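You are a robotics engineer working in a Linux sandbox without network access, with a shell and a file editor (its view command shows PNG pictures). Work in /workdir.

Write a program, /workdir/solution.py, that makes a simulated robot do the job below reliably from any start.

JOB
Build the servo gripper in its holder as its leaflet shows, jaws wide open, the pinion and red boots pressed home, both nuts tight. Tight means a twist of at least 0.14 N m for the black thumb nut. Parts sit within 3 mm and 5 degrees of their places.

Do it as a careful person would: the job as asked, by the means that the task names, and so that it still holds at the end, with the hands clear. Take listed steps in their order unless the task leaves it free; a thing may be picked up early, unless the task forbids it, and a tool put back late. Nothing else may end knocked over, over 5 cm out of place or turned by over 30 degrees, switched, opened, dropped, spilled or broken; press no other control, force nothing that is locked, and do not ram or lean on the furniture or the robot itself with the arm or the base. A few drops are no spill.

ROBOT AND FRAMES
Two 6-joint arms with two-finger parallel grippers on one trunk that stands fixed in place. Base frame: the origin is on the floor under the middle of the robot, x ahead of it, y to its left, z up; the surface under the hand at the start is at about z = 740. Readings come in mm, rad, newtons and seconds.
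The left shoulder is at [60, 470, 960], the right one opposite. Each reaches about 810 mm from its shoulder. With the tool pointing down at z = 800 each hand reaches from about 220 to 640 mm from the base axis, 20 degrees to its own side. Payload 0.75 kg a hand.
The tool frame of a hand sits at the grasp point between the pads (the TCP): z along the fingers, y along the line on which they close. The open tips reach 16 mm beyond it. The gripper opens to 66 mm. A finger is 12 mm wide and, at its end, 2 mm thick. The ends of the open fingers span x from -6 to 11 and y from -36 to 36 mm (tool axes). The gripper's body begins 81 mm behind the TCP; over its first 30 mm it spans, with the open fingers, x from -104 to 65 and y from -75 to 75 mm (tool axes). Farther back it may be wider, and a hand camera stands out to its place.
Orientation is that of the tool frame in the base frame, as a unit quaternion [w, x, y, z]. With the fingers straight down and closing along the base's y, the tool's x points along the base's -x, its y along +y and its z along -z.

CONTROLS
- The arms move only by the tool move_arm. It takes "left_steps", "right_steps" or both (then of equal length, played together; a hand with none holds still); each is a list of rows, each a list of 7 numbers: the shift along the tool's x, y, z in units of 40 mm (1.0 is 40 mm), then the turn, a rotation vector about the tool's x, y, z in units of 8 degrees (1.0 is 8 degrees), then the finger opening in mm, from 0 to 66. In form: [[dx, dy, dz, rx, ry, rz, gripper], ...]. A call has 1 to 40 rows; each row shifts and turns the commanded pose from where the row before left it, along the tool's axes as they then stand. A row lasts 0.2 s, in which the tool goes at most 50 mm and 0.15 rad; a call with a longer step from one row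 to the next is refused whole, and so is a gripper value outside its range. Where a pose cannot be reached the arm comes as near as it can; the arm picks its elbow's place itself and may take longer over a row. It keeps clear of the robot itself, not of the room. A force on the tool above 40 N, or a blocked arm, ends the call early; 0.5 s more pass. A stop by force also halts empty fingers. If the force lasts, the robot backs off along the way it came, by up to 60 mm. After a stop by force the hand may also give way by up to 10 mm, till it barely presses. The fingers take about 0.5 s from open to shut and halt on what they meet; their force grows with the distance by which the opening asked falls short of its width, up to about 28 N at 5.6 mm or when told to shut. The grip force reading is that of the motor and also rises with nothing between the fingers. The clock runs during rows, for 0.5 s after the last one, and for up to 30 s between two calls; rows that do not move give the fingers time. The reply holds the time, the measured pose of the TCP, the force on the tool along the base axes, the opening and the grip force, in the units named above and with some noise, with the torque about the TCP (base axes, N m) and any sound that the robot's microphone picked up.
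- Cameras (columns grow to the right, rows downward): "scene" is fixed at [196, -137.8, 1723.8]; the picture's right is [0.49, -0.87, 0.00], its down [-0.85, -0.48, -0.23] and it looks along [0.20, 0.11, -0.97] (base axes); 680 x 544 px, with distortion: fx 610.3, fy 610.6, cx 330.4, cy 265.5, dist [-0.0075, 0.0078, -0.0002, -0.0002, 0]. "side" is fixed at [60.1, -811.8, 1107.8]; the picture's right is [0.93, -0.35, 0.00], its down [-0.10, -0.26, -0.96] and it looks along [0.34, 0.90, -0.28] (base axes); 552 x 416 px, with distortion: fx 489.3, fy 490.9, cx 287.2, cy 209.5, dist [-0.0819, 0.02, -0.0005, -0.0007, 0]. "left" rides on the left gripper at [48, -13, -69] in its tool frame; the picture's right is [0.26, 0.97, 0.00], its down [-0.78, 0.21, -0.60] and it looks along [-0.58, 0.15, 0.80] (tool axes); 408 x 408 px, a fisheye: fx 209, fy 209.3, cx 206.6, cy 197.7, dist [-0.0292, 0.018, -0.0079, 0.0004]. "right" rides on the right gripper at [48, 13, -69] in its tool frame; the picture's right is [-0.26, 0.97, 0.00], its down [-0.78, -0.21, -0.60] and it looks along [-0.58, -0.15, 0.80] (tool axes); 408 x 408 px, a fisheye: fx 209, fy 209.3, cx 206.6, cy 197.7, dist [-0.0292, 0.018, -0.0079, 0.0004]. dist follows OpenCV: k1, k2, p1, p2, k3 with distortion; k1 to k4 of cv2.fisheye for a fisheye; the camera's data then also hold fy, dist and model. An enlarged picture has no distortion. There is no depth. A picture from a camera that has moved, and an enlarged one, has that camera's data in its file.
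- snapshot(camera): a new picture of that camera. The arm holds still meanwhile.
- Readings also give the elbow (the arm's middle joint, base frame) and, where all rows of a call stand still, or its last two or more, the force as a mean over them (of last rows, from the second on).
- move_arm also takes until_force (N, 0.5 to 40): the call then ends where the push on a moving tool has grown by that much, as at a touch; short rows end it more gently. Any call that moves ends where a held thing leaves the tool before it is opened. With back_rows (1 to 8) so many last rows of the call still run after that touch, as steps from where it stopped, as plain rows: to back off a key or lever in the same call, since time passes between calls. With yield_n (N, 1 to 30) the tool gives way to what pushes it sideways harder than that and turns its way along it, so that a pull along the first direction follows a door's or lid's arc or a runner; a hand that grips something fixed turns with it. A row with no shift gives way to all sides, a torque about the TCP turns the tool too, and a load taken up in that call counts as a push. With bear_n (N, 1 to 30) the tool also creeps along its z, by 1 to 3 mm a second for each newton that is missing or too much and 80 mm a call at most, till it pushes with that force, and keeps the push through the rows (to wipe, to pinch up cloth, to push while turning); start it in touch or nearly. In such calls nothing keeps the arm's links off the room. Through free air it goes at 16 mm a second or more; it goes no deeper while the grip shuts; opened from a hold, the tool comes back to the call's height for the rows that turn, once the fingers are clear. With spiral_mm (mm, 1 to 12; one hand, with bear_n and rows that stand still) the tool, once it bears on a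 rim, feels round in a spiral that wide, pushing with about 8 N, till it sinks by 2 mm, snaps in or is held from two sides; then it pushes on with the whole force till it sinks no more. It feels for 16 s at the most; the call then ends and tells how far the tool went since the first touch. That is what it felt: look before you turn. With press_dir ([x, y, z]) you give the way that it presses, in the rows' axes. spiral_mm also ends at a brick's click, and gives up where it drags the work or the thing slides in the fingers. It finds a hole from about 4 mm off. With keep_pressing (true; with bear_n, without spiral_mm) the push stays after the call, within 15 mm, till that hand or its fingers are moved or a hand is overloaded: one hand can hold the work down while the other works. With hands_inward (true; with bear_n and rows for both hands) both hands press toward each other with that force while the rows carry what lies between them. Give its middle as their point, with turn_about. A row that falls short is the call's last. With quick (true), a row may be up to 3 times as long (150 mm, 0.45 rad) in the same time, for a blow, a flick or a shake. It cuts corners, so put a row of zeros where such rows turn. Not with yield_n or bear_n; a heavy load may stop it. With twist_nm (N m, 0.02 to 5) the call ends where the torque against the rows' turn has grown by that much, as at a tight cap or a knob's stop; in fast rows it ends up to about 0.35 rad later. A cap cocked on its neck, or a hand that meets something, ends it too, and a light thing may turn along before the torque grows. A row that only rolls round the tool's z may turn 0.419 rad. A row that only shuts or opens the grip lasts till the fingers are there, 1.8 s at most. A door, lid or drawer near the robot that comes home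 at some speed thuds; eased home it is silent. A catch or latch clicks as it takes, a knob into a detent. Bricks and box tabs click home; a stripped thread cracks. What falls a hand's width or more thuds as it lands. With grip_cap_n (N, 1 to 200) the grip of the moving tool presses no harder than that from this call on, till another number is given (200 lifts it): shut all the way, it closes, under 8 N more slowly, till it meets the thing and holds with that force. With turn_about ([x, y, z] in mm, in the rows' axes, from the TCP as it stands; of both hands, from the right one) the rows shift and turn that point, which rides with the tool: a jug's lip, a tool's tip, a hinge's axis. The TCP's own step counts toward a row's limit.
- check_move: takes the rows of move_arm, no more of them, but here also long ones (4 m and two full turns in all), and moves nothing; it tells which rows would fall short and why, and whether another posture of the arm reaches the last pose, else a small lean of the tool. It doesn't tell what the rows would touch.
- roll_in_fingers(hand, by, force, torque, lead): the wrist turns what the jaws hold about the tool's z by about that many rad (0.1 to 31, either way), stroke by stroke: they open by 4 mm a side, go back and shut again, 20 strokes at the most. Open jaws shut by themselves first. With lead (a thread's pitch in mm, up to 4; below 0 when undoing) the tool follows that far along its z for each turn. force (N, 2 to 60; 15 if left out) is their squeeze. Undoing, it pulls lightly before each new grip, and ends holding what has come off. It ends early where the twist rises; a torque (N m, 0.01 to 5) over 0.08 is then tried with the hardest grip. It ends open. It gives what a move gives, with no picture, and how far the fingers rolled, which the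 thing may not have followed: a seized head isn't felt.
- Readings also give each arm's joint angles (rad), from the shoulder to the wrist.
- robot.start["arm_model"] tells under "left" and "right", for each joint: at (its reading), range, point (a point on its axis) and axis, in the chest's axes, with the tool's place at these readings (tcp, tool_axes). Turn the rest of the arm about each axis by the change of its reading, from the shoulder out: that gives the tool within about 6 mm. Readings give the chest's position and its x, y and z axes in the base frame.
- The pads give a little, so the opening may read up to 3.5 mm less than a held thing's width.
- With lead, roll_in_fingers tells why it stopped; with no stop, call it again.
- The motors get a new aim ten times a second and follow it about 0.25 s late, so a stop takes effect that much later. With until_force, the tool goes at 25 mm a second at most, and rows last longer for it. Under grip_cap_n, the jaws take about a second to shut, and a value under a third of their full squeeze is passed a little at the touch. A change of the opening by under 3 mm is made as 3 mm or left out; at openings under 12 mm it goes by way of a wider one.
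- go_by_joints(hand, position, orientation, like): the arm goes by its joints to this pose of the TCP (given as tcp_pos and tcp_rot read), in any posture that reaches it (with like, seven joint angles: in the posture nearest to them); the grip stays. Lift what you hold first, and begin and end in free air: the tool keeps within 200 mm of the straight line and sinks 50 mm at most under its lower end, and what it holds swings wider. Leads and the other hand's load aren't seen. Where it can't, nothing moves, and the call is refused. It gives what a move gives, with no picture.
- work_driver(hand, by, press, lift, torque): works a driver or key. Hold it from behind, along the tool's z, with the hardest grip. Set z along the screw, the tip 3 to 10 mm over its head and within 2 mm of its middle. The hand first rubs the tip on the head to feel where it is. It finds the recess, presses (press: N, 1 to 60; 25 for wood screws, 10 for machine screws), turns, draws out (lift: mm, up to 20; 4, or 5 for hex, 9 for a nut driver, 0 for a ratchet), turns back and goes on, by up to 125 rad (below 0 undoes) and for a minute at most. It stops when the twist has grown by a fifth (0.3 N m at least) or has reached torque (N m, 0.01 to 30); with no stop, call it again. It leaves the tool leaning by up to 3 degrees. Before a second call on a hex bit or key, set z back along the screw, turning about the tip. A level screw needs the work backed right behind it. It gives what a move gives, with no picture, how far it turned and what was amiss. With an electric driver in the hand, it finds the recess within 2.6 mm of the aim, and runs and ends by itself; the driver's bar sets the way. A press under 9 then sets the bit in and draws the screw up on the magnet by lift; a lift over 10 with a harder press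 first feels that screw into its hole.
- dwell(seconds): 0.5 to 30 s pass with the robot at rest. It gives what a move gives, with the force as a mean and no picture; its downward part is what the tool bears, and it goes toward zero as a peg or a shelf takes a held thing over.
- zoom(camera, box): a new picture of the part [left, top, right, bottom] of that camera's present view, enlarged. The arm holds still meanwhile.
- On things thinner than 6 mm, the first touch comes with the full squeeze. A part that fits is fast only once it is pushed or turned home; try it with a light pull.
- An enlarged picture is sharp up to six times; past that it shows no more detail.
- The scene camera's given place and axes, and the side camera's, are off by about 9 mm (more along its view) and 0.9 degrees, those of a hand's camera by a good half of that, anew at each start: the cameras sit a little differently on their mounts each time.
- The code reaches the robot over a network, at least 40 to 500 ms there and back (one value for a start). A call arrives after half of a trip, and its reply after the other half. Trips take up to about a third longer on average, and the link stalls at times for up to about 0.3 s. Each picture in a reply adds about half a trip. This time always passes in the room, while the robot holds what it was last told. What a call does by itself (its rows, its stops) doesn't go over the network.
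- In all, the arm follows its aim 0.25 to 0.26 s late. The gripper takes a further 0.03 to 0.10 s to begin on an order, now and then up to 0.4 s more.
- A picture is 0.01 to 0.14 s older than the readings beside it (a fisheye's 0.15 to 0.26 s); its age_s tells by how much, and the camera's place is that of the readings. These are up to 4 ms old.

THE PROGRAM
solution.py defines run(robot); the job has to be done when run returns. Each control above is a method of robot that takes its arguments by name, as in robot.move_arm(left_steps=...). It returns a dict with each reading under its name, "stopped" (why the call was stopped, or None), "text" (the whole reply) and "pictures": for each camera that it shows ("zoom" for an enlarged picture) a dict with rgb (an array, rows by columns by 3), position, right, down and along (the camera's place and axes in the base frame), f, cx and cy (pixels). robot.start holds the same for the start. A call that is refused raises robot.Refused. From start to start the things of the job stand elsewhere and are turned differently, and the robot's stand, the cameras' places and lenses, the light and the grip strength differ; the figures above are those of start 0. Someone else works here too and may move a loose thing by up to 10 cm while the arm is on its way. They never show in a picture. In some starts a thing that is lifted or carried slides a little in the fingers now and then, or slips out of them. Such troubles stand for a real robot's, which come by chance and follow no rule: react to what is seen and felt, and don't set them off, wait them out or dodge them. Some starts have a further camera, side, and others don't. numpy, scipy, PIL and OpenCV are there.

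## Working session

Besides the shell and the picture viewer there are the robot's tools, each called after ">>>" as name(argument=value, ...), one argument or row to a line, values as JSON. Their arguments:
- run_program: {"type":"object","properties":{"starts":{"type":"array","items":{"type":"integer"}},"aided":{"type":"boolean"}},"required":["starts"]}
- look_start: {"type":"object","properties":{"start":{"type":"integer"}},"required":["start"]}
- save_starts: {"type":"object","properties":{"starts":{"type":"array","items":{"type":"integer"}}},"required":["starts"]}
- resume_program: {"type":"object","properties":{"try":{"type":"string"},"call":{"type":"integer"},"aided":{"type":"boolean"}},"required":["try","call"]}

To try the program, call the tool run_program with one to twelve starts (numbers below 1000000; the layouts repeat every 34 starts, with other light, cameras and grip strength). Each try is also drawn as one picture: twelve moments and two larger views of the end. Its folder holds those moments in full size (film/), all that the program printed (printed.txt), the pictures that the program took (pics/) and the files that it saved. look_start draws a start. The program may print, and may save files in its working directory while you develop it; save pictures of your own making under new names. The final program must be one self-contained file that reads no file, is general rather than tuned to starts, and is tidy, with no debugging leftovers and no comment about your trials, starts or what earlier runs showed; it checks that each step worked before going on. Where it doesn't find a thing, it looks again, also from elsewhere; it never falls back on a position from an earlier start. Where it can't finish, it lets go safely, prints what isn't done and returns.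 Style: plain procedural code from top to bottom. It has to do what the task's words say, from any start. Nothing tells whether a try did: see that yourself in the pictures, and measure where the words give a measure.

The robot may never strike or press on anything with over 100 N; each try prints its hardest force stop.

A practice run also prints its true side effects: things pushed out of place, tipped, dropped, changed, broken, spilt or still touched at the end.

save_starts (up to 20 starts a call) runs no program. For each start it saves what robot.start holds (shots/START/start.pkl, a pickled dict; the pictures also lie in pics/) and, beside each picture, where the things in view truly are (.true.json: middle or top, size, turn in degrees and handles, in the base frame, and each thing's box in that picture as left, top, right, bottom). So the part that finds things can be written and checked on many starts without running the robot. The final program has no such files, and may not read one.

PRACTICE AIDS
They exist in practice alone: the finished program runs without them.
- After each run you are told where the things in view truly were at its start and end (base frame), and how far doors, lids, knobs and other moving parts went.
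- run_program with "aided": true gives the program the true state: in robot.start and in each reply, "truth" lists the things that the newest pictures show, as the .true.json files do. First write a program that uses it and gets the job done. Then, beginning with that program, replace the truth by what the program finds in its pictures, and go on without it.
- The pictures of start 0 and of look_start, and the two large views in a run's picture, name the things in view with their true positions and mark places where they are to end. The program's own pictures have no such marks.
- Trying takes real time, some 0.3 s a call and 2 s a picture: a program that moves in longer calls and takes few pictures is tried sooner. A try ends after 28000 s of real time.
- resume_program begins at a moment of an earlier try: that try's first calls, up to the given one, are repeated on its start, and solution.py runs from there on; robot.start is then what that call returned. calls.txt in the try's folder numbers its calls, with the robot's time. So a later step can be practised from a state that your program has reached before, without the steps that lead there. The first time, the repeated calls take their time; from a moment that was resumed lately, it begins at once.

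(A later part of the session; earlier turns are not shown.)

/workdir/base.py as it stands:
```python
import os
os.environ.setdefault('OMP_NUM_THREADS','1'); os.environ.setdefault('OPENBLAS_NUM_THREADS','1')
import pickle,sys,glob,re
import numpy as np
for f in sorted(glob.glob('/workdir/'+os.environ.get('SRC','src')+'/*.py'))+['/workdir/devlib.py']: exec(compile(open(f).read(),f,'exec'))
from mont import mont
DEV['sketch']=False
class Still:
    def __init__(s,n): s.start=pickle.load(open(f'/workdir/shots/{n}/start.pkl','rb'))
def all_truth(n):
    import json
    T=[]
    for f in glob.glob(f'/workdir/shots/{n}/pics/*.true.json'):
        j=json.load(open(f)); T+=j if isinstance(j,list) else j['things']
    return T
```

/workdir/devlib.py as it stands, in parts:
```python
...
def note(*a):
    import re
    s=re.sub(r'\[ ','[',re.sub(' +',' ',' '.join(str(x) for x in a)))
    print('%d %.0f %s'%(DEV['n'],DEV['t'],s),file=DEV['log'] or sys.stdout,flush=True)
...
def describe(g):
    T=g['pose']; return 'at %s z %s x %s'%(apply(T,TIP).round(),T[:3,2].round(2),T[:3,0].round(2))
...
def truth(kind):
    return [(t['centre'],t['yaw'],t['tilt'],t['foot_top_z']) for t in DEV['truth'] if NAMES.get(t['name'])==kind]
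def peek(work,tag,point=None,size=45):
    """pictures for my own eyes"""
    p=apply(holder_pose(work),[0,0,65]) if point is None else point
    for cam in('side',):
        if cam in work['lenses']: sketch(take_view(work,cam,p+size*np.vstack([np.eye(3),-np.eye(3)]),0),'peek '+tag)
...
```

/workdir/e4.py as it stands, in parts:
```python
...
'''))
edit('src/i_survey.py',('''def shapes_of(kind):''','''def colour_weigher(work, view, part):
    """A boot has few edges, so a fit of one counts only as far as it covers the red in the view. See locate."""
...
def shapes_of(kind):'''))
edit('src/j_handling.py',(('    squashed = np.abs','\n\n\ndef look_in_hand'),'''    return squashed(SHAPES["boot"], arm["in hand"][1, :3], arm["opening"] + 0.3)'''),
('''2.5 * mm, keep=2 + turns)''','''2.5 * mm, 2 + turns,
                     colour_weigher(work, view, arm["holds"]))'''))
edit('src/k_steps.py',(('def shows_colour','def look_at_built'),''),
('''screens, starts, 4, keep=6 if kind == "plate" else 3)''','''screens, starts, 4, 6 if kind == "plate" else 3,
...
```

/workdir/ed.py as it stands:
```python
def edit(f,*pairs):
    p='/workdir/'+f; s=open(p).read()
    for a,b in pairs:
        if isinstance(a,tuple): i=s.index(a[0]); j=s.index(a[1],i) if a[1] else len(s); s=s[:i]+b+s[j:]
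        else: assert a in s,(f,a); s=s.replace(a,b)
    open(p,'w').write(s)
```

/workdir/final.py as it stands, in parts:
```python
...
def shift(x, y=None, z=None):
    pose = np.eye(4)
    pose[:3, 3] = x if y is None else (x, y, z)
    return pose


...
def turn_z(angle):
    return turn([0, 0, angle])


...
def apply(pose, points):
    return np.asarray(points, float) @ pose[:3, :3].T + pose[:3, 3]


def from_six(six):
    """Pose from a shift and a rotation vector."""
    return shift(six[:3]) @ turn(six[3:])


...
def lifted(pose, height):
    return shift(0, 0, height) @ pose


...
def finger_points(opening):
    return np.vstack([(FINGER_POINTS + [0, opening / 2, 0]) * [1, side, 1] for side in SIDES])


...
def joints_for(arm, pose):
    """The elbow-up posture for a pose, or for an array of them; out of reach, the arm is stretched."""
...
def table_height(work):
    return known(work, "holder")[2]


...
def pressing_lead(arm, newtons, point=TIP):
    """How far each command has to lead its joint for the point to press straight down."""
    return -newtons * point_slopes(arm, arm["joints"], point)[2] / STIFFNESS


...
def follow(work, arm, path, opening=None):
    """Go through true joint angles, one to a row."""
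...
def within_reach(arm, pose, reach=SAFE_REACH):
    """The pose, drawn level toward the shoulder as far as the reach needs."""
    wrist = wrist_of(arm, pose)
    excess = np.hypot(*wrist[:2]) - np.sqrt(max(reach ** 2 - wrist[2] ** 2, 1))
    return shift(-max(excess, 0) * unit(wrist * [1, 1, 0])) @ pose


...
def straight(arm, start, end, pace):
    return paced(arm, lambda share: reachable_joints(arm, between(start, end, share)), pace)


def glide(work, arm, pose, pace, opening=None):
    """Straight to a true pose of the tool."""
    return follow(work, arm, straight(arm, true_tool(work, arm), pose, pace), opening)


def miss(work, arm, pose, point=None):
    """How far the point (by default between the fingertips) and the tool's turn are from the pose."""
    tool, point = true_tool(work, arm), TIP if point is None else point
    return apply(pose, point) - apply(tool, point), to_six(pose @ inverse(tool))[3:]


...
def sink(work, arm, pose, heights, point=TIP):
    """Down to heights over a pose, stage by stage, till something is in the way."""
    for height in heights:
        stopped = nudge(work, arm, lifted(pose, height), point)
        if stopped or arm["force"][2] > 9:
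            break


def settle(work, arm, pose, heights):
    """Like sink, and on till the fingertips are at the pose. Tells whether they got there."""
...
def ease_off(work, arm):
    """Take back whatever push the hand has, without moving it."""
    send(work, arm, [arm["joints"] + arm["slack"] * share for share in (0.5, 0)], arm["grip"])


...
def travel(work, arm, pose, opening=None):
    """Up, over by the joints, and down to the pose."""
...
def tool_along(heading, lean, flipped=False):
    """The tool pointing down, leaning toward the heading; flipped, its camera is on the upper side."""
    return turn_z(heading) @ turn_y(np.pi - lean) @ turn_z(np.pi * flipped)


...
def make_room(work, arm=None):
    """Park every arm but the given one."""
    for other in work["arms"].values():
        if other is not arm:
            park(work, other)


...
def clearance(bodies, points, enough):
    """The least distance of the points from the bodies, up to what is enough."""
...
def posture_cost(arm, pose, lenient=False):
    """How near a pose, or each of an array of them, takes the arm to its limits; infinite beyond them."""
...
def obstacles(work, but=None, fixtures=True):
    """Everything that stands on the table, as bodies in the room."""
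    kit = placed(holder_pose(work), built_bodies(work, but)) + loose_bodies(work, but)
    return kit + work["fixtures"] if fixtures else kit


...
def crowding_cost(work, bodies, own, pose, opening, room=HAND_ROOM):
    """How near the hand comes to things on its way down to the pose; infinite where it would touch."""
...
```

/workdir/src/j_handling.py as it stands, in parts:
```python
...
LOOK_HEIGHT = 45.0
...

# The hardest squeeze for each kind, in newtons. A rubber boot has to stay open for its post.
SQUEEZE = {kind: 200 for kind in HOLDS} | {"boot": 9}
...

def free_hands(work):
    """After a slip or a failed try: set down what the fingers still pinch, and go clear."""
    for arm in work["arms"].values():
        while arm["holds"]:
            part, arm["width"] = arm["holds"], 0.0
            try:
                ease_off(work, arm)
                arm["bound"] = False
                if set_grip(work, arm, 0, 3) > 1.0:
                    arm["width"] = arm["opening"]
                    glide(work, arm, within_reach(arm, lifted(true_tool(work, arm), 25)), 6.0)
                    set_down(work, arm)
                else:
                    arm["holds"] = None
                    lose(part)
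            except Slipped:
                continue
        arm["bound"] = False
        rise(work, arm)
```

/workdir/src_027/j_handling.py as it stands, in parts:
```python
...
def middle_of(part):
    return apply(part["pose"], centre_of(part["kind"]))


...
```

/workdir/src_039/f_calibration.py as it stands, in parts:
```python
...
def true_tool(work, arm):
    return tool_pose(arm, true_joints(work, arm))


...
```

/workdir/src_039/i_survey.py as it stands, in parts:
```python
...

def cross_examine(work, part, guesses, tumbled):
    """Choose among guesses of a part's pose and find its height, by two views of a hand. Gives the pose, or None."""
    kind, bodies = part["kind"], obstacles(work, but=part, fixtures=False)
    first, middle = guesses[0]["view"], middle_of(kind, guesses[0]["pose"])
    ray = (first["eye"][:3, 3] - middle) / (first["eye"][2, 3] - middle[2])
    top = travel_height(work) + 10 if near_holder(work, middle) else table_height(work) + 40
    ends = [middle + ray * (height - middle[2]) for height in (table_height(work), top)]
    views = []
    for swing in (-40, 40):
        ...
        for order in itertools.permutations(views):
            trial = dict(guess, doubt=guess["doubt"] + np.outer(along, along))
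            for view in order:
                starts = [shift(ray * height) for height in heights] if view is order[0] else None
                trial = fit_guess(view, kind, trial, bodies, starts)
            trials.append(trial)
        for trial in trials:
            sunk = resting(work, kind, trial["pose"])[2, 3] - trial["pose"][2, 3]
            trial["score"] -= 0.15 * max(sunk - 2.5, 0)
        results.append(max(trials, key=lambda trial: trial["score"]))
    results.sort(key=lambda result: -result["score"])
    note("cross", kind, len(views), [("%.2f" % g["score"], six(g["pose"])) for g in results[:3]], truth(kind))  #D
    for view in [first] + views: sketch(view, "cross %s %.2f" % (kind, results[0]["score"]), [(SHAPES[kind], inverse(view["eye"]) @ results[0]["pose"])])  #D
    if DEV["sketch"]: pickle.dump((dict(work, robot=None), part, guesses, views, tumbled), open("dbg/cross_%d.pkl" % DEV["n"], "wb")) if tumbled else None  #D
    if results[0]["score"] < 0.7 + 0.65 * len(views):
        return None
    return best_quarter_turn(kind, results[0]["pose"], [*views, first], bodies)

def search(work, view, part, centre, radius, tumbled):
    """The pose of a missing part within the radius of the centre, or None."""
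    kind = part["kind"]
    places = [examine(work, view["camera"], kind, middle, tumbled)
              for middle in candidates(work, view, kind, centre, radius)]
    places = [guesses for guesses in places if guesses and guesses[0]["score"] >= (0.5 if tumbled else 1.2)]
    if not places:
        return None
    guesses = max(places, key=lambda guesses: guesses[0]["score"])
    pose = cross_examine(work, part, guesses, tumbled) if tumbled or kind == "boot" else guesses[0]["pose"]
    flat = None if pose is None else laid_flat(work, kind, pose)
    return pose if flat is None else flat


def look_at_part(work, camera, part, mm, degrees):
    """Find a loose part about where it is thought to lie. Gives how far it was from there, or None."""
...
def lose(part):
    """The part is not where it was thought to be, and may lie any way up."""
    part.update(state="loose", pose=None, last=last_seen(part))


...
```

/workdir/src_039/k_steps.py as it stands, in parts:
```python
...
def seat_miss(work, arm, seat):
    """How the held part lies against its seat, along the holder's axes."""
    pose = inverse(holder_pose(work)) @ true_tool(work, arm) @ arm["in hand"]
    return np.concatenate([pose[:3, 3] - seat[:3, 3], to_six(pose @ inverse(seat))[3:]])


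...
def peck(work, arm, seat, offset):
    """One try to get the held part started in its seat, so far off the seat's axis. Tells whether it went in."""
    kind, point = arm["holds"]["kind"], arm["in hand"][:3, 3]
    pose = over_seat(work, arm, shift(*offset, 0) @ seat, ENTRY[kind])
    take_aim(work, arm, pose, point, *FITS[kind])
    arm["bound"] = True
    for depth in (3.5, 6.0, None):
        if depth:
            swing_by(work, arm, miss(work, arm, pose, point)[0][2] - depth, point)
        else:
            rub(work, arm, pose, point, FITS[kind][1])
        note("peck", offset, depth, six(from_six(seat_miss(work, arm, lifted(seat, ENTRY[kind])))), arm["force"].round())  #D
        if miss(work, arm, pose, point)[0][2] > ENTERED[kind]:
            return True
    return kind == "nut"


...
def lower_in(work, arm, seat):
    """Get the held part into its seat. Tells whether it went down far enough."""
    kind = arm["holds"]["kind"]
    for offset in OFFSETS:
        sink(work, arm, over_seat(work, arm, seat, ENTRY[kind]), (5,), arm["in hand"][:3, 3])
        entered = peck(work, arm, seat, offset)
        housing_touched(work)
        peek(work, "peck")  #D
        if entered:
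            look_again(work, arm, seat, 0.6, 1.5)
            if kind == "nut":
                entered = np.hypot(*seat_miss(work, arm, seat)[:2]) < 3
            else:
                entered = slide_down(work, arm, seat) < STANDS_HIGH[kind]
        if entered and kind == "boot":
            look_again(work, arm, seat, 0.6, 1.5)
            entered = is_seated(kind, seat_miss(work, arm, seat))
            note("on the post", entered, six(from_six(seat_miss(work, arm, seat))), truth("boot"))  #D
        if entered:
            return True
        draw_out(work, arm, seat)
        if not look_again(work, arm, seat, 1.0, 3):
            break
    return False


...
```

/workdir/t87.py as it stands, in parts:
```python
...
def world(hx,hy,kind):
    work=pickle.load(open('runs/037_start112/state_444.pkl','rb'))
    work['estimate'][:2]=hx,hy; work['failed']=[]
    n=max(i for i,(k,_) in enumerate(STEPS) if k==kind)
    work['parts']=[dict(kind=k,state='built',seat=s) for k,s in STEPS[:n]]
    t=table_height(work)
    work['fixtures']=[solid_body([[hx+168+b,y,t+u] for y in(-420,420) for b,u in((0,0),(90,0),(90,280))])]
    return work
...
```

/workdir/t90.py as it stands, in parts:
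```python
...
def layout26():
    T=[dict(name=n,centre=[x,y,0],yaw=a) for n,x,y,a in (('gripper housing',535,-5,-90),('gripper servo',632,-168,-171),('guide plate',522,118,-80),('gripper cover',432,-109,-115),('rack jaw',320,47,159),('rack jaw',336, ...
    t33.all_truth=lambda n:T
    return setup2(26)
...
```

```bash
cd /workdir; grep -h calibrated runs/037_*/log.txt | cut -c1-190 | sed 's/.*calibrated//' ; sed -n 1,110p src/f_calibration.py
```

```text
 left 6 [-0.81 0.95 0.27] [484.44 -54.12 739.64 -1.57] [0.04 -0.09 0.42 0.03 -0.96 -3.56] [1.1 -2.4 -1.3 -0.4 0.2 0.3]
 right 6 [-0.72 1.8 -0.2 ] [484.84 -55.26 739.92 -1.57] [1.06 0.1 -0. -3.22 -0.37 -1.83] [2.4 2.4 12.8 -0.3 0.1 0.2]
 left 6 [-0.69 0.22 0.63] [483.09 -7.13 738.94 -1.58] [-0.07 -0.27 0.59 1.43 -1.17 -0.52] [-0.1 -1.6 -2.8 -0.3 0.1 -0.1]
 right 6 [-0.73 -0.27 -0.16] [484.34 -5.94 739.15 -1.57] [-0.09 0. -0.01 0.31 -0.01 1.16] [-0.6 3.1 8. 0.2 0.2 -0.4]
 left 6 [-4.87 -3.37 -0.05] [533.79 -7.07 740.23 -1.57] [1.73 -0.02 0.16 -4.36 -1.8 -1.72] [-0.9 0.1 -5.4 -0.2 0.2 -0.3]
 right 6 [-2.18 -0.23 -0.3 ] [536.6 -5.54 740.68 -1.57] [0.93 0.12 -0.19 -2.26 -1.34 0.1 ] [2.9 -1.4 1.2 0.4 0. 0. ]
 left 6 [-1.16 -2.35 0.16] [484.24 138.75 739.52 -1.58] [1.14 -0. 0.12 -1.08 -1.73 -1.82] [-3.9 -2.5 -0.1 0. 0.1 0. ]
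 right 6 [0.14 -0.66 0.22] [484.06 139.03 739.27 -1.58] [-0.12 -0.06 0.1 -1.08 1.95 -0.84] [-4. -3.4 -1.2 0.3 0. 0.1]
 left 6 [-2.44 -1.18 0.04] [535.14 -58.81 739.98 -1.58] [0.37 0. 0.11 -0.11 -1.78 1.27] [-2.9 -0.1 0.5 -0.2 -0.1 0.2]
 right 6 [-0.86 -1.78 0.01] [536.52 -56.68 739.94 -1.57] [-0.33 -0.06 -0.01 1.13 -0.76 5.11] [2. 3.1 -5.1 -0.3 0. 0.3]
 left 6 [-2.47 -3.58 0.09] [485.99 42.23 739.69 -1.57] [1.07 0.03 0.06 -2.53 -1.8 4.31] [-0.7 -2.7 8.7 -0.1 0.1 0.2]
 right 6 [-0.05 -0.25 0.15] [486.36 42.85 739.49 -1.57] [-0.51 0. 0.18 0.6 -0.01 -1.69] [-0.6 0.6 1.2 0.7 0.2 0.4]
 left 6 [4.34 -1.9 0.77] [483.61 47.82 738.71 -1.57] [0.51 -0.06 0.4 -2.34 1.66 -4.51] [-1.8 6.5 -0.1 -0.1 0. 0.5]
 right 6 [2.17 -0.7 -0.12] [480.34 45.91 738.91 -1.57] [-0.09 -0.16 -0.24 1.4 1.74 2.65] [2.7 -5.8 -4.2 0.5 -0.3 0.2]
 left 6 [3.86 -0.33 0.3 ] [481.73 43.8 739.42 -1.58] [-0.19 0. 0.13 1.19 1.53 -1.27] [-1.5 -1.2 2.5 0. -0. 0.3]
 right 6 [-2.16 -0.2 -0.24] [485.52 46.48 739.69 -1.57] [0.89 0.15 -0.2 -1.31 -1.55 1.15] [1.3 -3.6 8.5 0.3 -0.2 0.5]
 left 6 [-0.5 1.45 0.46] [485.83 -53.14 739.16 -1.56] [-0.89 -0.27 0.38 2.45 -0.49 0.86] [2.3 0.9 2.1 -0.3 0.1 0.1]
 right 6 [-0.49 -0.19 -0.1 ] [486.21 -52.94 739.3 -1.56] [0.64 0.03 0.1 -0.98 -1.4 -2.81] [5.1 2.9 -9.6 -0.2 0.5 0.2]
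 left 6 [0.64 -2.17 0.42] [483.02 -56.82 739.11 -1.57] [-0.53 -0.18 0.77 1.05 -0.43 0.26] [-5.3 4.5 -0.9 0.1 -0.1 -0.3]
 right 6 [-2.23 -1.23 -0.35] [485.5 -54.66 739.58 -1.57] [0.16 0.02 -0.12 0.46 -1.27 -0.8 ] [-0.6 4.2 2.8 0.5 -0.4 0.5]
 left 6 [2.26 0.24 0.33] [482.66 47.19 739.26 -1.57] [-0.61 0.03 0.35 0.79 1.55 -3.55] [-2.3 2.3 -1. -0.1 0.1 0.4]
 right 6 [-0.69 1.45 0.12] [483.21 46.25 739.09 -1.57] [0.97 0.21 0.24 -2.55 -0.93 0.24] [2.4 -2.6 0.6 -0.2 -0.2 -0.3]
 left 6 [-0.08 -1.05 -0.2 ] [542.18 -50.42 740. -1.57] [0.92 0.16 0.11 -3.83 -1.76 1.12] [0.5 -0.4 0.6 -0.2 0.1 0. ]
 right 6 [1.69 4.92 0.18] [538.17 -57.26 739.75 -1.58] [0.26 0.26 0.37 -3.41 0.31 -4.31] [6.7 3.7 -7.1 0.2 -0. 0.2]
# ---------------------------------------------------------------------------
# Where everything truly is. One estimate holds the holder's place, each camera's
# mounting and each arm's errors; pictures of known shapes refine it.
# ---------------------------------------------------------------------------

UNKNOWNS = {"holder": slice(0, 4), "scene": slice(4, 10),
            "left": slice(10, 16), "left joints": slice(16, 22), "left play": slice(22, 28), "left base": slice(28, 31),
            "right": slice(31, 37), "right joints": slice(37, 43), "right play": slice(43, 49),
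            "right base": slice(49, 52), "housing": slice(52, 55)}
JOINT_OFFSETS = np.array([1.6, 0.6, 0.8, 5.0, 2.5, 5.0]) * DEG
JOINT_PLAY = np.array([0.001, 0.0015, 0.002, 0.004, 0.004, 0.004])
ARM_PLAY = spread(0.3, 0.1)
HOUSING_PLAY = np.array([0.8, 0.8, 0.9 * DEG])
TABLE_HEIGHT = 740.0


def camera_pose(picture):
    pose = shift(picture["position"])
    left, _, right = np.linalg.svd(np.column_stack([picture["right"], picture["down"], picture["along"]]))
    pose[:3, :3] = left @ right
    return pose


def read_pose(reply, hand):
    w, *vector = unit(reply[hand + "_tcp_rot"])
    return shift(reply[hand + "_tcp_pos"]) @ turn(unit(vector) * 2 * np.arctan2(np.linalg.norm(vector), w))


def start_work(robot):
    """Everything that the program keeps track of."""
    start = robot.start
    chest = np.array(start["chest position"])
    lenses = {name: {"pose": camera_pose(picture), "f": picture["f"], "fisheye": name in HANDS,
                     "centre": np.array([picture["cx"], picture["cy"]]), "size": picture["rgb"].shape[1::-1]}
              for name, picture in start["pictures"].items()}
    work = {"robot": robot, "lenses": lenses, "parts": [], "arms": {}, "touched": False, "fixtures": [], "heard": "",
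            "shunned": [], "failed": [], "before": None, "leaflet": np.inf, "estimate": np.zeros(55)}
    work["estimate"][2] = TABLE_HEIGHT
    for hand, way in zip(HANDS, SIDES):
        model = start["arm_model"][hand]
        arm = {"hand": hand, "way": way, "shoulder": chest + model["point"][1], "base": np.zeros(3),
               "limits": np.delete(model["range"], 2, axis=0), "grip": start[hand + "_opening"],
               "mount": inverse(read_pose(start, hand)) @ lenses[hand]["pose"], "slack": np.zeros(6),
               "holds": None, "bound": False, "looseness": 2.0, "looked from": np.zeros(6), "joints": np.zeros(6)}
        work["arms"][hand] = arm
        take_readings(arm, start)
        arm["slack"] = np.zeros(6)
    of_arm = [*np.diag(spread([4, 4, 9], 0.45)), *JOINT_OFFSETS ** 2, *JOINT_PLAY ** 2, 25, 25, 2]
    work["doubt"] = np.diag([900, 900, 4, 0.1, *np.diag(spread([6, 6, 14], 0.7)), *of_arm, *of_arm, 0, 0, 0])
    return work


def take_readings(arm, reply):
    """The pose reading is finer than the joint readings, except for its turn."""
    hand = arm["hand"]
    joints = np.delete(reply[hand + "_joint angles"], 2)
    error = to_six(read_pose(reply, hand) @ inverse(tool_pose(arm, joints)))
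    error[:3] = reply[hand + "_tcp_pos"] + arm["base"] - tool_pose(arm, joints)[:3, 3]
    scale = np.array([1, 1, 1, 80, 80, 80]) / 0.06
    slopes = jacobian(arm, joints) * scale[:, None]
    joints = joints + np.linalg.solve(slopes.T @ slopes + np.eye(6) / 0.0006 ** 2, slopes.T @ (error * scale))
    arm["slack"], arm["joints"] = arm["slack"] + arm["joints"] - joints, joints
    arm["opening"] = reply[hand + "_opening"]
    arm["force"], arm["torque"] = np.array(reply[hand + "_wrist_force"]), np.array(reply[hand + "_torque"])


def known(work, name, estimate=None):
    return (work["estimate"] if estimate is None else estimate)[UNKNOWNS[name]]


def holder_pose(work, estimate=None):
    """The housing's frame: where the holder is, and how the housing has slid in it."""
    x, y, z, yaw = known(work, "holder", estimate) + np.insert(known(work, "housing", estimate), 2, 0)
    return shift(x, y, z) @ turn_z(yaw)


def table_height(work):
    return known(work, "holder")[2]


def joint_errors(work, arm, estimate=None):
    return known(work, arm["hand"] + " joints", estimate) + known(work, arm["hand"] + " play", estimate)


def true_joints(work, arm):
    return arm["joints"] + joint_errors(work, arm)


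def fade(work, name, kept, play):
    """Keep only a share of what was learnt about something that has this much play."""
    which = UNKNOWNS[name]
    work["estimate"][which] *= kept
    work["doubt"][which] *= kept
    work["doubt"][:, which] *= kept
    work["doubt"][which, which] += (1 - kept ** 2) * np.diag(play) ** 2


def loosen(work, arm, joints):
    """What was learnt about the play in an arm's joints fades as they move to these angles."""
    kept = np.exp(-np.linalg.norm(joints - arm["looked from"]) / 0.4)
    fade(work, arm["hand"] + " play", kept, JOINT_PLAY * arm["looseness"])
    arm["looked from"] = joints


def true_tool(work, arm):
    return tool_pose(arm, true_joints(work, arm))


def true_mount(work, arm, estimate=None):
    return arm["mount"] @ from_six(known(work, arm["hand"], estimate))
```

```bash
cd /workdir; cat > t93.py <<'E'
from t87 import *
def best(work,p,mode):
    bodies=obstacles(work); out=-9.9; t0=table_height(work)
    for arm in work['arms'].values():
        rolls={'level':(0,180),'tilt':[r+f for r in range(-60,61,15) for f in(0,180)],'drag':range(0,360,15)}[mode]
        T=np.array([shift(*p,t0+(17 if mode=='drag' else 12))@tool_along(h*DEG,l*DEG)@turn_z(r*DEG)@shift(-TIP) for h in range(-90,91,5) for l in np.arange(20,66,2.5) for r in rolls])
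        T=T[posture_cost(arm,T,True)<12]
        T=T[(T[:,2,:3]@HAND_CORNERS.T+T[:,2,3:]).min(1)>t0+9]
        for t in T:
            if mode=='tilt' and abs(t[2,1])>.66: continue
            tilt=np.arcsin(abs(t[2,1])); f=apply(t,finger_points(0 if mode=='drag' else 21.4*np.cos(tilt)+8*np.sin(tilt)+7))
            if f[:,2].min()<t0+.5: continue
            fr=clearance(bodies,f,6)
            if fr>out: out=max(out,min(fr,clearance(bodies,apply(t,HAND_POINTS),12)/2))
            if out>=6: return out
    return out
hx,hy=float(sys.argv[1]),float(sys.argv[2]); work=world(hx,hy,sys.argv[3])
for dx in (120,100,80):
    print(dx,'  '.join('%3.0f/%3.0f/%3.0f'%tuple(best(work,(hx+dx,hy+dy),m) for m in('level','tilt','drag')) for dy in range(55,-1,-10)),flush=True)
E
(timeout 560 python3 t93.py 535 -5 servo > v/z1.txt &  timeout 560 python3 t93.py 535 -5 nut > v/z2.txt; wait); cat v/z1.txt v/z2.txt
```

```text
120   6/  6/  6    6/  6/  6    6/  6/  6  -10/-10/  6  -10/-10/-10  -10/-10/-10
100   6/  6/  6    6/  6/  6    6/  6/  6    0/  5/  6   -4/  2/  6  -10/-10/  3
80   6/  6/  6    4/  6/  6    1/  6/  6   -3/  6/  6   -5/  4/  6   -5/ -0/  3
120   6/  6/  6    3/  6/  6   -2/ -1/  5  -10/-10/  1  -10/-10/-10  -10/-10/-10
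100   6/  6/  6    4/  6/  6   -0/  6/  6   -2/  2/  5   -4/ -1/  2  -10/-10/ -1
80   6/  6/  6    1/  6/  6   -1/  4/  6   -3/  2/  6   -5/ -1/  0   -5/ -3/ -0
```

```bash
cd /workdir; cat > /tmp/e.py <<'E'
from ed import edit
edit('src/j_handling.py',
('''def free_hands(work):''','''def plan_drag(work, part):
    """The arm, its tool's pose and the shift that best draw a part to that arm's side by its top; or None."""
    shape, bodies = SHAPES[part["kind"]], obstacles(work, but=part)
    corners, fingers = apply(part["pose"], shape["corners"]), finger_points(0)
    top = corners[corners[:, 2] > corners[:, 2].max() - 1.5]
    spots = [top.mean(axis=0)] + [(top.mean(axis=0) + top[pick(top[:, 1])]) / 2 for pick in (np.argmin, np.argmax)]
    turns = [tool_along(heading * DEG, lean * DEG) @ turn_z(roll * DEG)
             for heading in range(-90, 91, 5) for lean in range(15, 61, 3) for roll in range(0, 360, 20)]
    on_tip = np.array([turned @ shift(-fingers[np.argmin(fingers @ turned[2, :3])]) for turned in turns])
    best = (np.inf, None)
    for arm, spot in itertools.product(work["arms"].values(), spots):
        tools, way = shift(spot) @ on_tip, np.array([0, -arm["way"] * DRAG_LENGTH, 0])
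        costs = sum(posture_cost(arm, shift(share * way - DRAG_DEPTH * UP) @ tools, True) / 2 for share in (0, 1))
        costs += 3 * (spot is not spots[0])
        for k in np.argsort(costs)[:1500]:
            cost = costs[k]
            for slid in (shift(share * way - DRAG_DEPTH / 2 * UP) for share in (0, 0.3, 0.6, 1)):
                own = (shape, slid @ lifted(part["pose"], -2))
                cost += crowding_cost(work, bodies, own, slid @ tools[k], 0, 3.5) / 4 if cost < best[0] else 0
            best = (cost, (arm, tools[k], way)) if cost < best[0] else best
    note("drag", part["kind"], "%.1f" % best[0], best[1] and (best[1][0]["hand"], describe({"pose": best[1][1]})))  #D
    return best[1]


def drag_out(work, part):
    """Draw a part that no grasp gets at sideways, under the shut fingertips. Tells whether there was room to try."""
    drag = plan_drag(work, part)
    if drag is None:
        return False
    (arm, tool, way), middle = drag, middle_of(part["kind"], part["pose"])
    make_room(work, arm)
    travel(work, arm, within_reach(arm, lifted(tool, LOOK_HEIGHT)), WIDE_OPEN)
    if all(look_at_part(work, arm["hand"], part, mm, 3) is not None for mm in (5, 1.5)):
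        tool = shift(middle_of(part["kind"], part["pose"]) - middle) @ tool
        glide(work, arm, lifted(tool, 24), 6.0, 0)
        if settle(work, arm, lifted(tool, 4), (10, 0)):
            arm["bound"] = True
            sink(work, arm, tool, (-DRAG_DEPTH,))
            peek(work, "drag", middle)  #D
            follow(work, arm, straight(arm, tool, shift(way) @ tool, 4.0) + pressing_lead(arm, DRAG_FORCE))
            note("dragged", miss(work, arm, shift(way) @ tool)[0].round(1), arm["force"].round())  #D
            peek(work, "dragged", middle + way)  #D
            ease_off(work, arm)
            arm["bound"] = False
        glide(work, arm, within_reach(arm, lifted(true_tool(work, arm), 30)), 8.0)
    lose(part)
    return True


def free_hands(work):'''),
('''# The hardest squeeze''','''# How far a part is dragged, how far under its top the fingertips aim, and how many newtons they bear down.
DRAG_LENGTH, DRAG_DEPTH, DRAG_FORCE = 60.0, 4.0, 3.0

# The hardest squeeze'''))
edit('src/k_steps.py',
('''    for depth in (3.5, 6.0, None):
        if depth:''','''    for depth in (3.5, 6.0) if kind == "nut" else (3.5, 6.0, None):
        if depth:'''),
('''[:2]) < 3
''','''[:2]) < 1.4
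                note("on the stud", entered, six(from_six(seat_miss(work, arm, seat))), truth("nut"))  #D
'''))
edit('src/i_survey.py',
('''def cross_examine(work, part, guesses, tumbled):''','''def is_its_twin(work, part, pose):
    """Whether what is seen at a pose is the other part of that kind."""
    middle = middle_of(part["kind"], pose)
    return any(shape is SHAPES[part["kind"]] and np.linalg.norm(middle_of(part["kind"], other) - middle) < 11
               for shape, other in obstacles(work, but=part, fixtures=False))


def cross_examine(work, part, guesses, tumbled):'''),
('''            trial["score"] -= 0.15 * max(sunk - 2.5, 0)
''','''            trial["score"] -= 0.15 * max(sunk - 2.5, 0) + 9 * is_its_twin(work, part, trial["pose"])
'''),
('''    places = [guesses for guesses in places if guesses and''','''    places = [[guess for guess in guesses if not is_its_twin(work, part, guess["pose"])] for guesses in places]
    places = [guesses for guesses in places if guesses and'''))
E
PYTHONPATH=. python3 /tmp/e.py; sed -n 110,228p src/f_calibration.py | grep -n -A8 "def loose_bodies\|def built_bodies"
cat > t94.py <<'E'
from t90 import *
import time
DEV['log']=None
work=layout26(); part=work['parts'][-1]; t=time.time()
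arm,tool,way=plan_drag(work,part); print(time.time()-t,joints_for(arm,tool),clearance(obstacles(work,but=part),apply(tool,finger_points(0)),20),clearance(obstacles(work,but=part),apply(tool,HAND_POINTS),30))
E
python3 t94.py
```

```text
88:def built_bodies(work, but=None):
89-    """The holder, the housing and the parts that are built in, in the housing's frame."""
90-    return [(SHAPES["holder"], np.eye(4)), (SHAPES["housing"], np.eye(4))] + [
91-        (SHAPES[part["kind"]], part["seat"]) for part in work["parts"] if part["state"] == "built" and part is not but]
92-
93-
94:def loose_bodies(work, but=None):
95-    return [(SHAPES[part["kind"]], part["pose"]) for part in work["parts"]
96-            if part["state"] == "loose" and part["pose"] is not None and part is not but]
97-
98-
99-def housing_touched(work):
100-    """The housing may have slid in its holder."""
101-    work["touched"] = True
102-    fade(work, "housing", 0.7, HOUSING_PLAY)
0 0 drag nut 5.7 ('left', 'at [630. 13. 759.] z [0.48 -0.57 -0.67] x [-0.43 0.51 -0.74]')
3.0213186740875244 [ 0.62  1.18  0.78  0.49  0.4  -0.62] 1.8038883729941517 10.353367485105537
```

```bash
cd /workdir && ls src && wc -l src/*.py && cat src/m_run.py
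```

```text
a_geometry.py
b_shapes.py
c_models.py
d_vision.py
e_arm.py
f_calibration.py
g_motion.py
h_planning.py
i_survey.py
j_handling.py
k_steps.py
l_nuts.py
m_run.py
    98 src/a_geometry.py
   111 src/b_shapes.py
   135 src/c_models.py
   196 src/d_vision.py
    65 src/e_arm.py
   228 src/f_calibration.py
   295 src/g_motion.py
   331 src/h_planning.py
   490 src/i_survey.py
   269 src/j_handling.py
   350 src/k_steps.py
   152 src/l_nuts.py
   141 src/m_run.py
  2861 total
# ---------------------------------------------------------------------------
# The job
# ---------------------------------------------------------------------------

TRIES_PER_STEP = 12


def set_up(work):
    """Find the holder and learn each arm's offsets. Tells whether that worked."""
    if not any(find_holder(work) for _ in range(3)):
        return False
    return all(any(calibrate(work, arm) for _ in range(2)) for arm in work["arms"].values())


def avoid(work, arm, kind, tool):
    """Holding that kind of part at this pose of the tool has failed, so plans will prefer other ways."""
    work["failed"].append({"hand": arm["hand"], "kind": kind, "tool": tool})


def move_part(work, parts, seat, detour=False):
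    """Take the handiest of the parts, and build it in or set it down on its way there."""
    plans = [(plan(work, part, holder_pose(work) @ seat, detour), part) for part in parts]
    plans = [(*choice, part) for choice, part in plans if choice]
    if not plans:
        for part in parts:
            part.update(pose=None, last=None)
        return
    _, arm, grasp, spot, part = min(plans, key=lambda choice: choice[0])
    try:
        if not pick_up(work, arm, part, grasp):
            note("PICK FAILED", part["kind"], truth(part["kind"]))  #D
            avoid(work, arm, part["kind"], last_seen(part) @ grasp["pose"])
        elif spot is not None:
            set_down(work, arm, spot)
        else:
            pose = hold_for(work, arm, holder_pose(work) @ seat)[1]
            build_in(work, arm, seat)
            if part["state"] != "built":
                note("BUILD FAILED", part["kind"], part["state"], truth(part["kind"]))  #D
                avoid(work, arm, part["kind"], pose @ grasp["pose"])
                free_hands(work)
                lose(part)
    except Slipped:
        note("SLIPPED", part["kind"], arm["opening"], truth(part["kind"]))  #D
        housing_touched(work)
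    free_hands(work)


def fetch_early(work):
    """Bring forward each part behind the holder that will be hard to get at once more is built."""
    loose = [part for part in work["parts"] if part["state"] == "loose" and part["pose"] is not None]
    for part in loose:
        x, y, _ = middle_of(part["kind"], part["pose"]) - holder_pose(work)[:3, 3]
        if x > -20 and abs(y) < 170:
            number = max(number for number, (kind, _) in enumerate(STEPS) if kind == part["kind"])
            built_by_then = [{"kind": kind, "state": "built", "seat": seat} for kind, seat in STEPS[:number]]
            cost = pick_costs(dict(work, parts=loose + built_by_then), part).min()
            note("later", part["kind"], (round(x), round(y)), "%.1f" % cost)  #D
            if cost > TIGHT_COST + 0.5 and cost > pick_costs(work, part).min() + 2:
                move_part(work, [part], STEPS[number][1], detour=True)
                return True
    return False


def part_in(work, kind, seat):
    """The part that is in the seat, or None. One that has dropped into it counts as built in."""
    for part in work["parts"]:
        if part["kind"] == kind and part["state"] == "loose" and part["pose"] is not None:
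            off = apart(kind, holder_pose(work) @ seat, part["pose"])
            if is_seated(kind, off):
                part.update(state="built", seat=seat, off=off, snapped=False, home=False)
        if part["kind"] == kind and part["state"] == "built" and np.linalg.norm((part["seat"] - seat)[:2, 3]) < 20:
            return part
    return None


def make_fast(work, part):
    """Press or screw a seated part home, or slide its jaw open. Tells whether it is as it should be."""
    if part["kind"] in PRESS_POINTS and not part["home"]:
        part["home"] = push_home(work, part)
        if not part["home"]:
            return False
    if part["kind"] == "nut":
        return tighten(work, part, 3)
    return part["kind"] not in ("rack", "boot") or keep_open(work, part)


def do_step(work, kind, seat):
    """One step of the leaflet. Tells whether it is done."""
    for attempt in range(TRIES_PER_STEP):
        if part_in(work, kind, seat) is None:
            picture = survey(work)
            if attempt == 0:
                work["before"] = picture
            if kind == "boot":
                find_jaw(work, seat)
            if attempt < 4 and kind in ("servo", "rack") and fetch_early(work):
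                continue
            check_survey(work, DEV["truth"]) if attempt == 0 and kind == "servo" else None  #D
        seat = seat_now(work, kind, seat)
        if part_in(work, kind, seat) is None:
            move_part(work, [part for part in work["parts"] if part["kind"] == kind and part["state"] == "loose"
                             and part["pose"] is not None], seat)
        part = part_in(work, kind, seat)
        if part is not None and make_fast(work, part):
            return True
    return False


def built(work, kind):
    return [part for part in work["parts"] if part["kind"] == kind and part["state"] == "built"]


def build(work):
    """Follow the leaflet. Gives what is not done, or None."""
    if not set_up(work):
        return "nothing is built: the holder was not found, or the hands' cameras could not make it out"
    for number, (kind, seat) in enumerate(STEPS):
        if not do_step(work, kind, seat):
            return "not built in: " + ", ".join(kind for kind, _ in STEPS[number:])
        note("STEP", kind, truth(kind), truth("holder"))  #D
        checkpoint(work, "done " + kind)  #D
        if kind == "nut" and len(built(work, "nut")) == 2:
            first = part_in(work, *STEPS[number - 1])
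            if not any(tighten(work, first, 2) for _ in range(2)):
                return "a nut is not tight, and the boots are not on"
    if not all([do_step(work, kind, seat) for kind, seat in STEPS if kind == "boot"]):
        return "a jaw is not wide open with its boot on"
    return None


def run(robot):
    work = start_work(robot)
    work["parts"] = [{"kind": kind, "state": "loose", "pose": None, "last": None, "height": 6.0} for kind, _ in STEPS]
    try:
        undone = build(work)
    except robot.Refused as refusal:
        undone = "stopped, since the robot refused a move: %s" % refusal
    free_hands(work)
    make_room(work)
    print(undone or "The gripper is built.")
```

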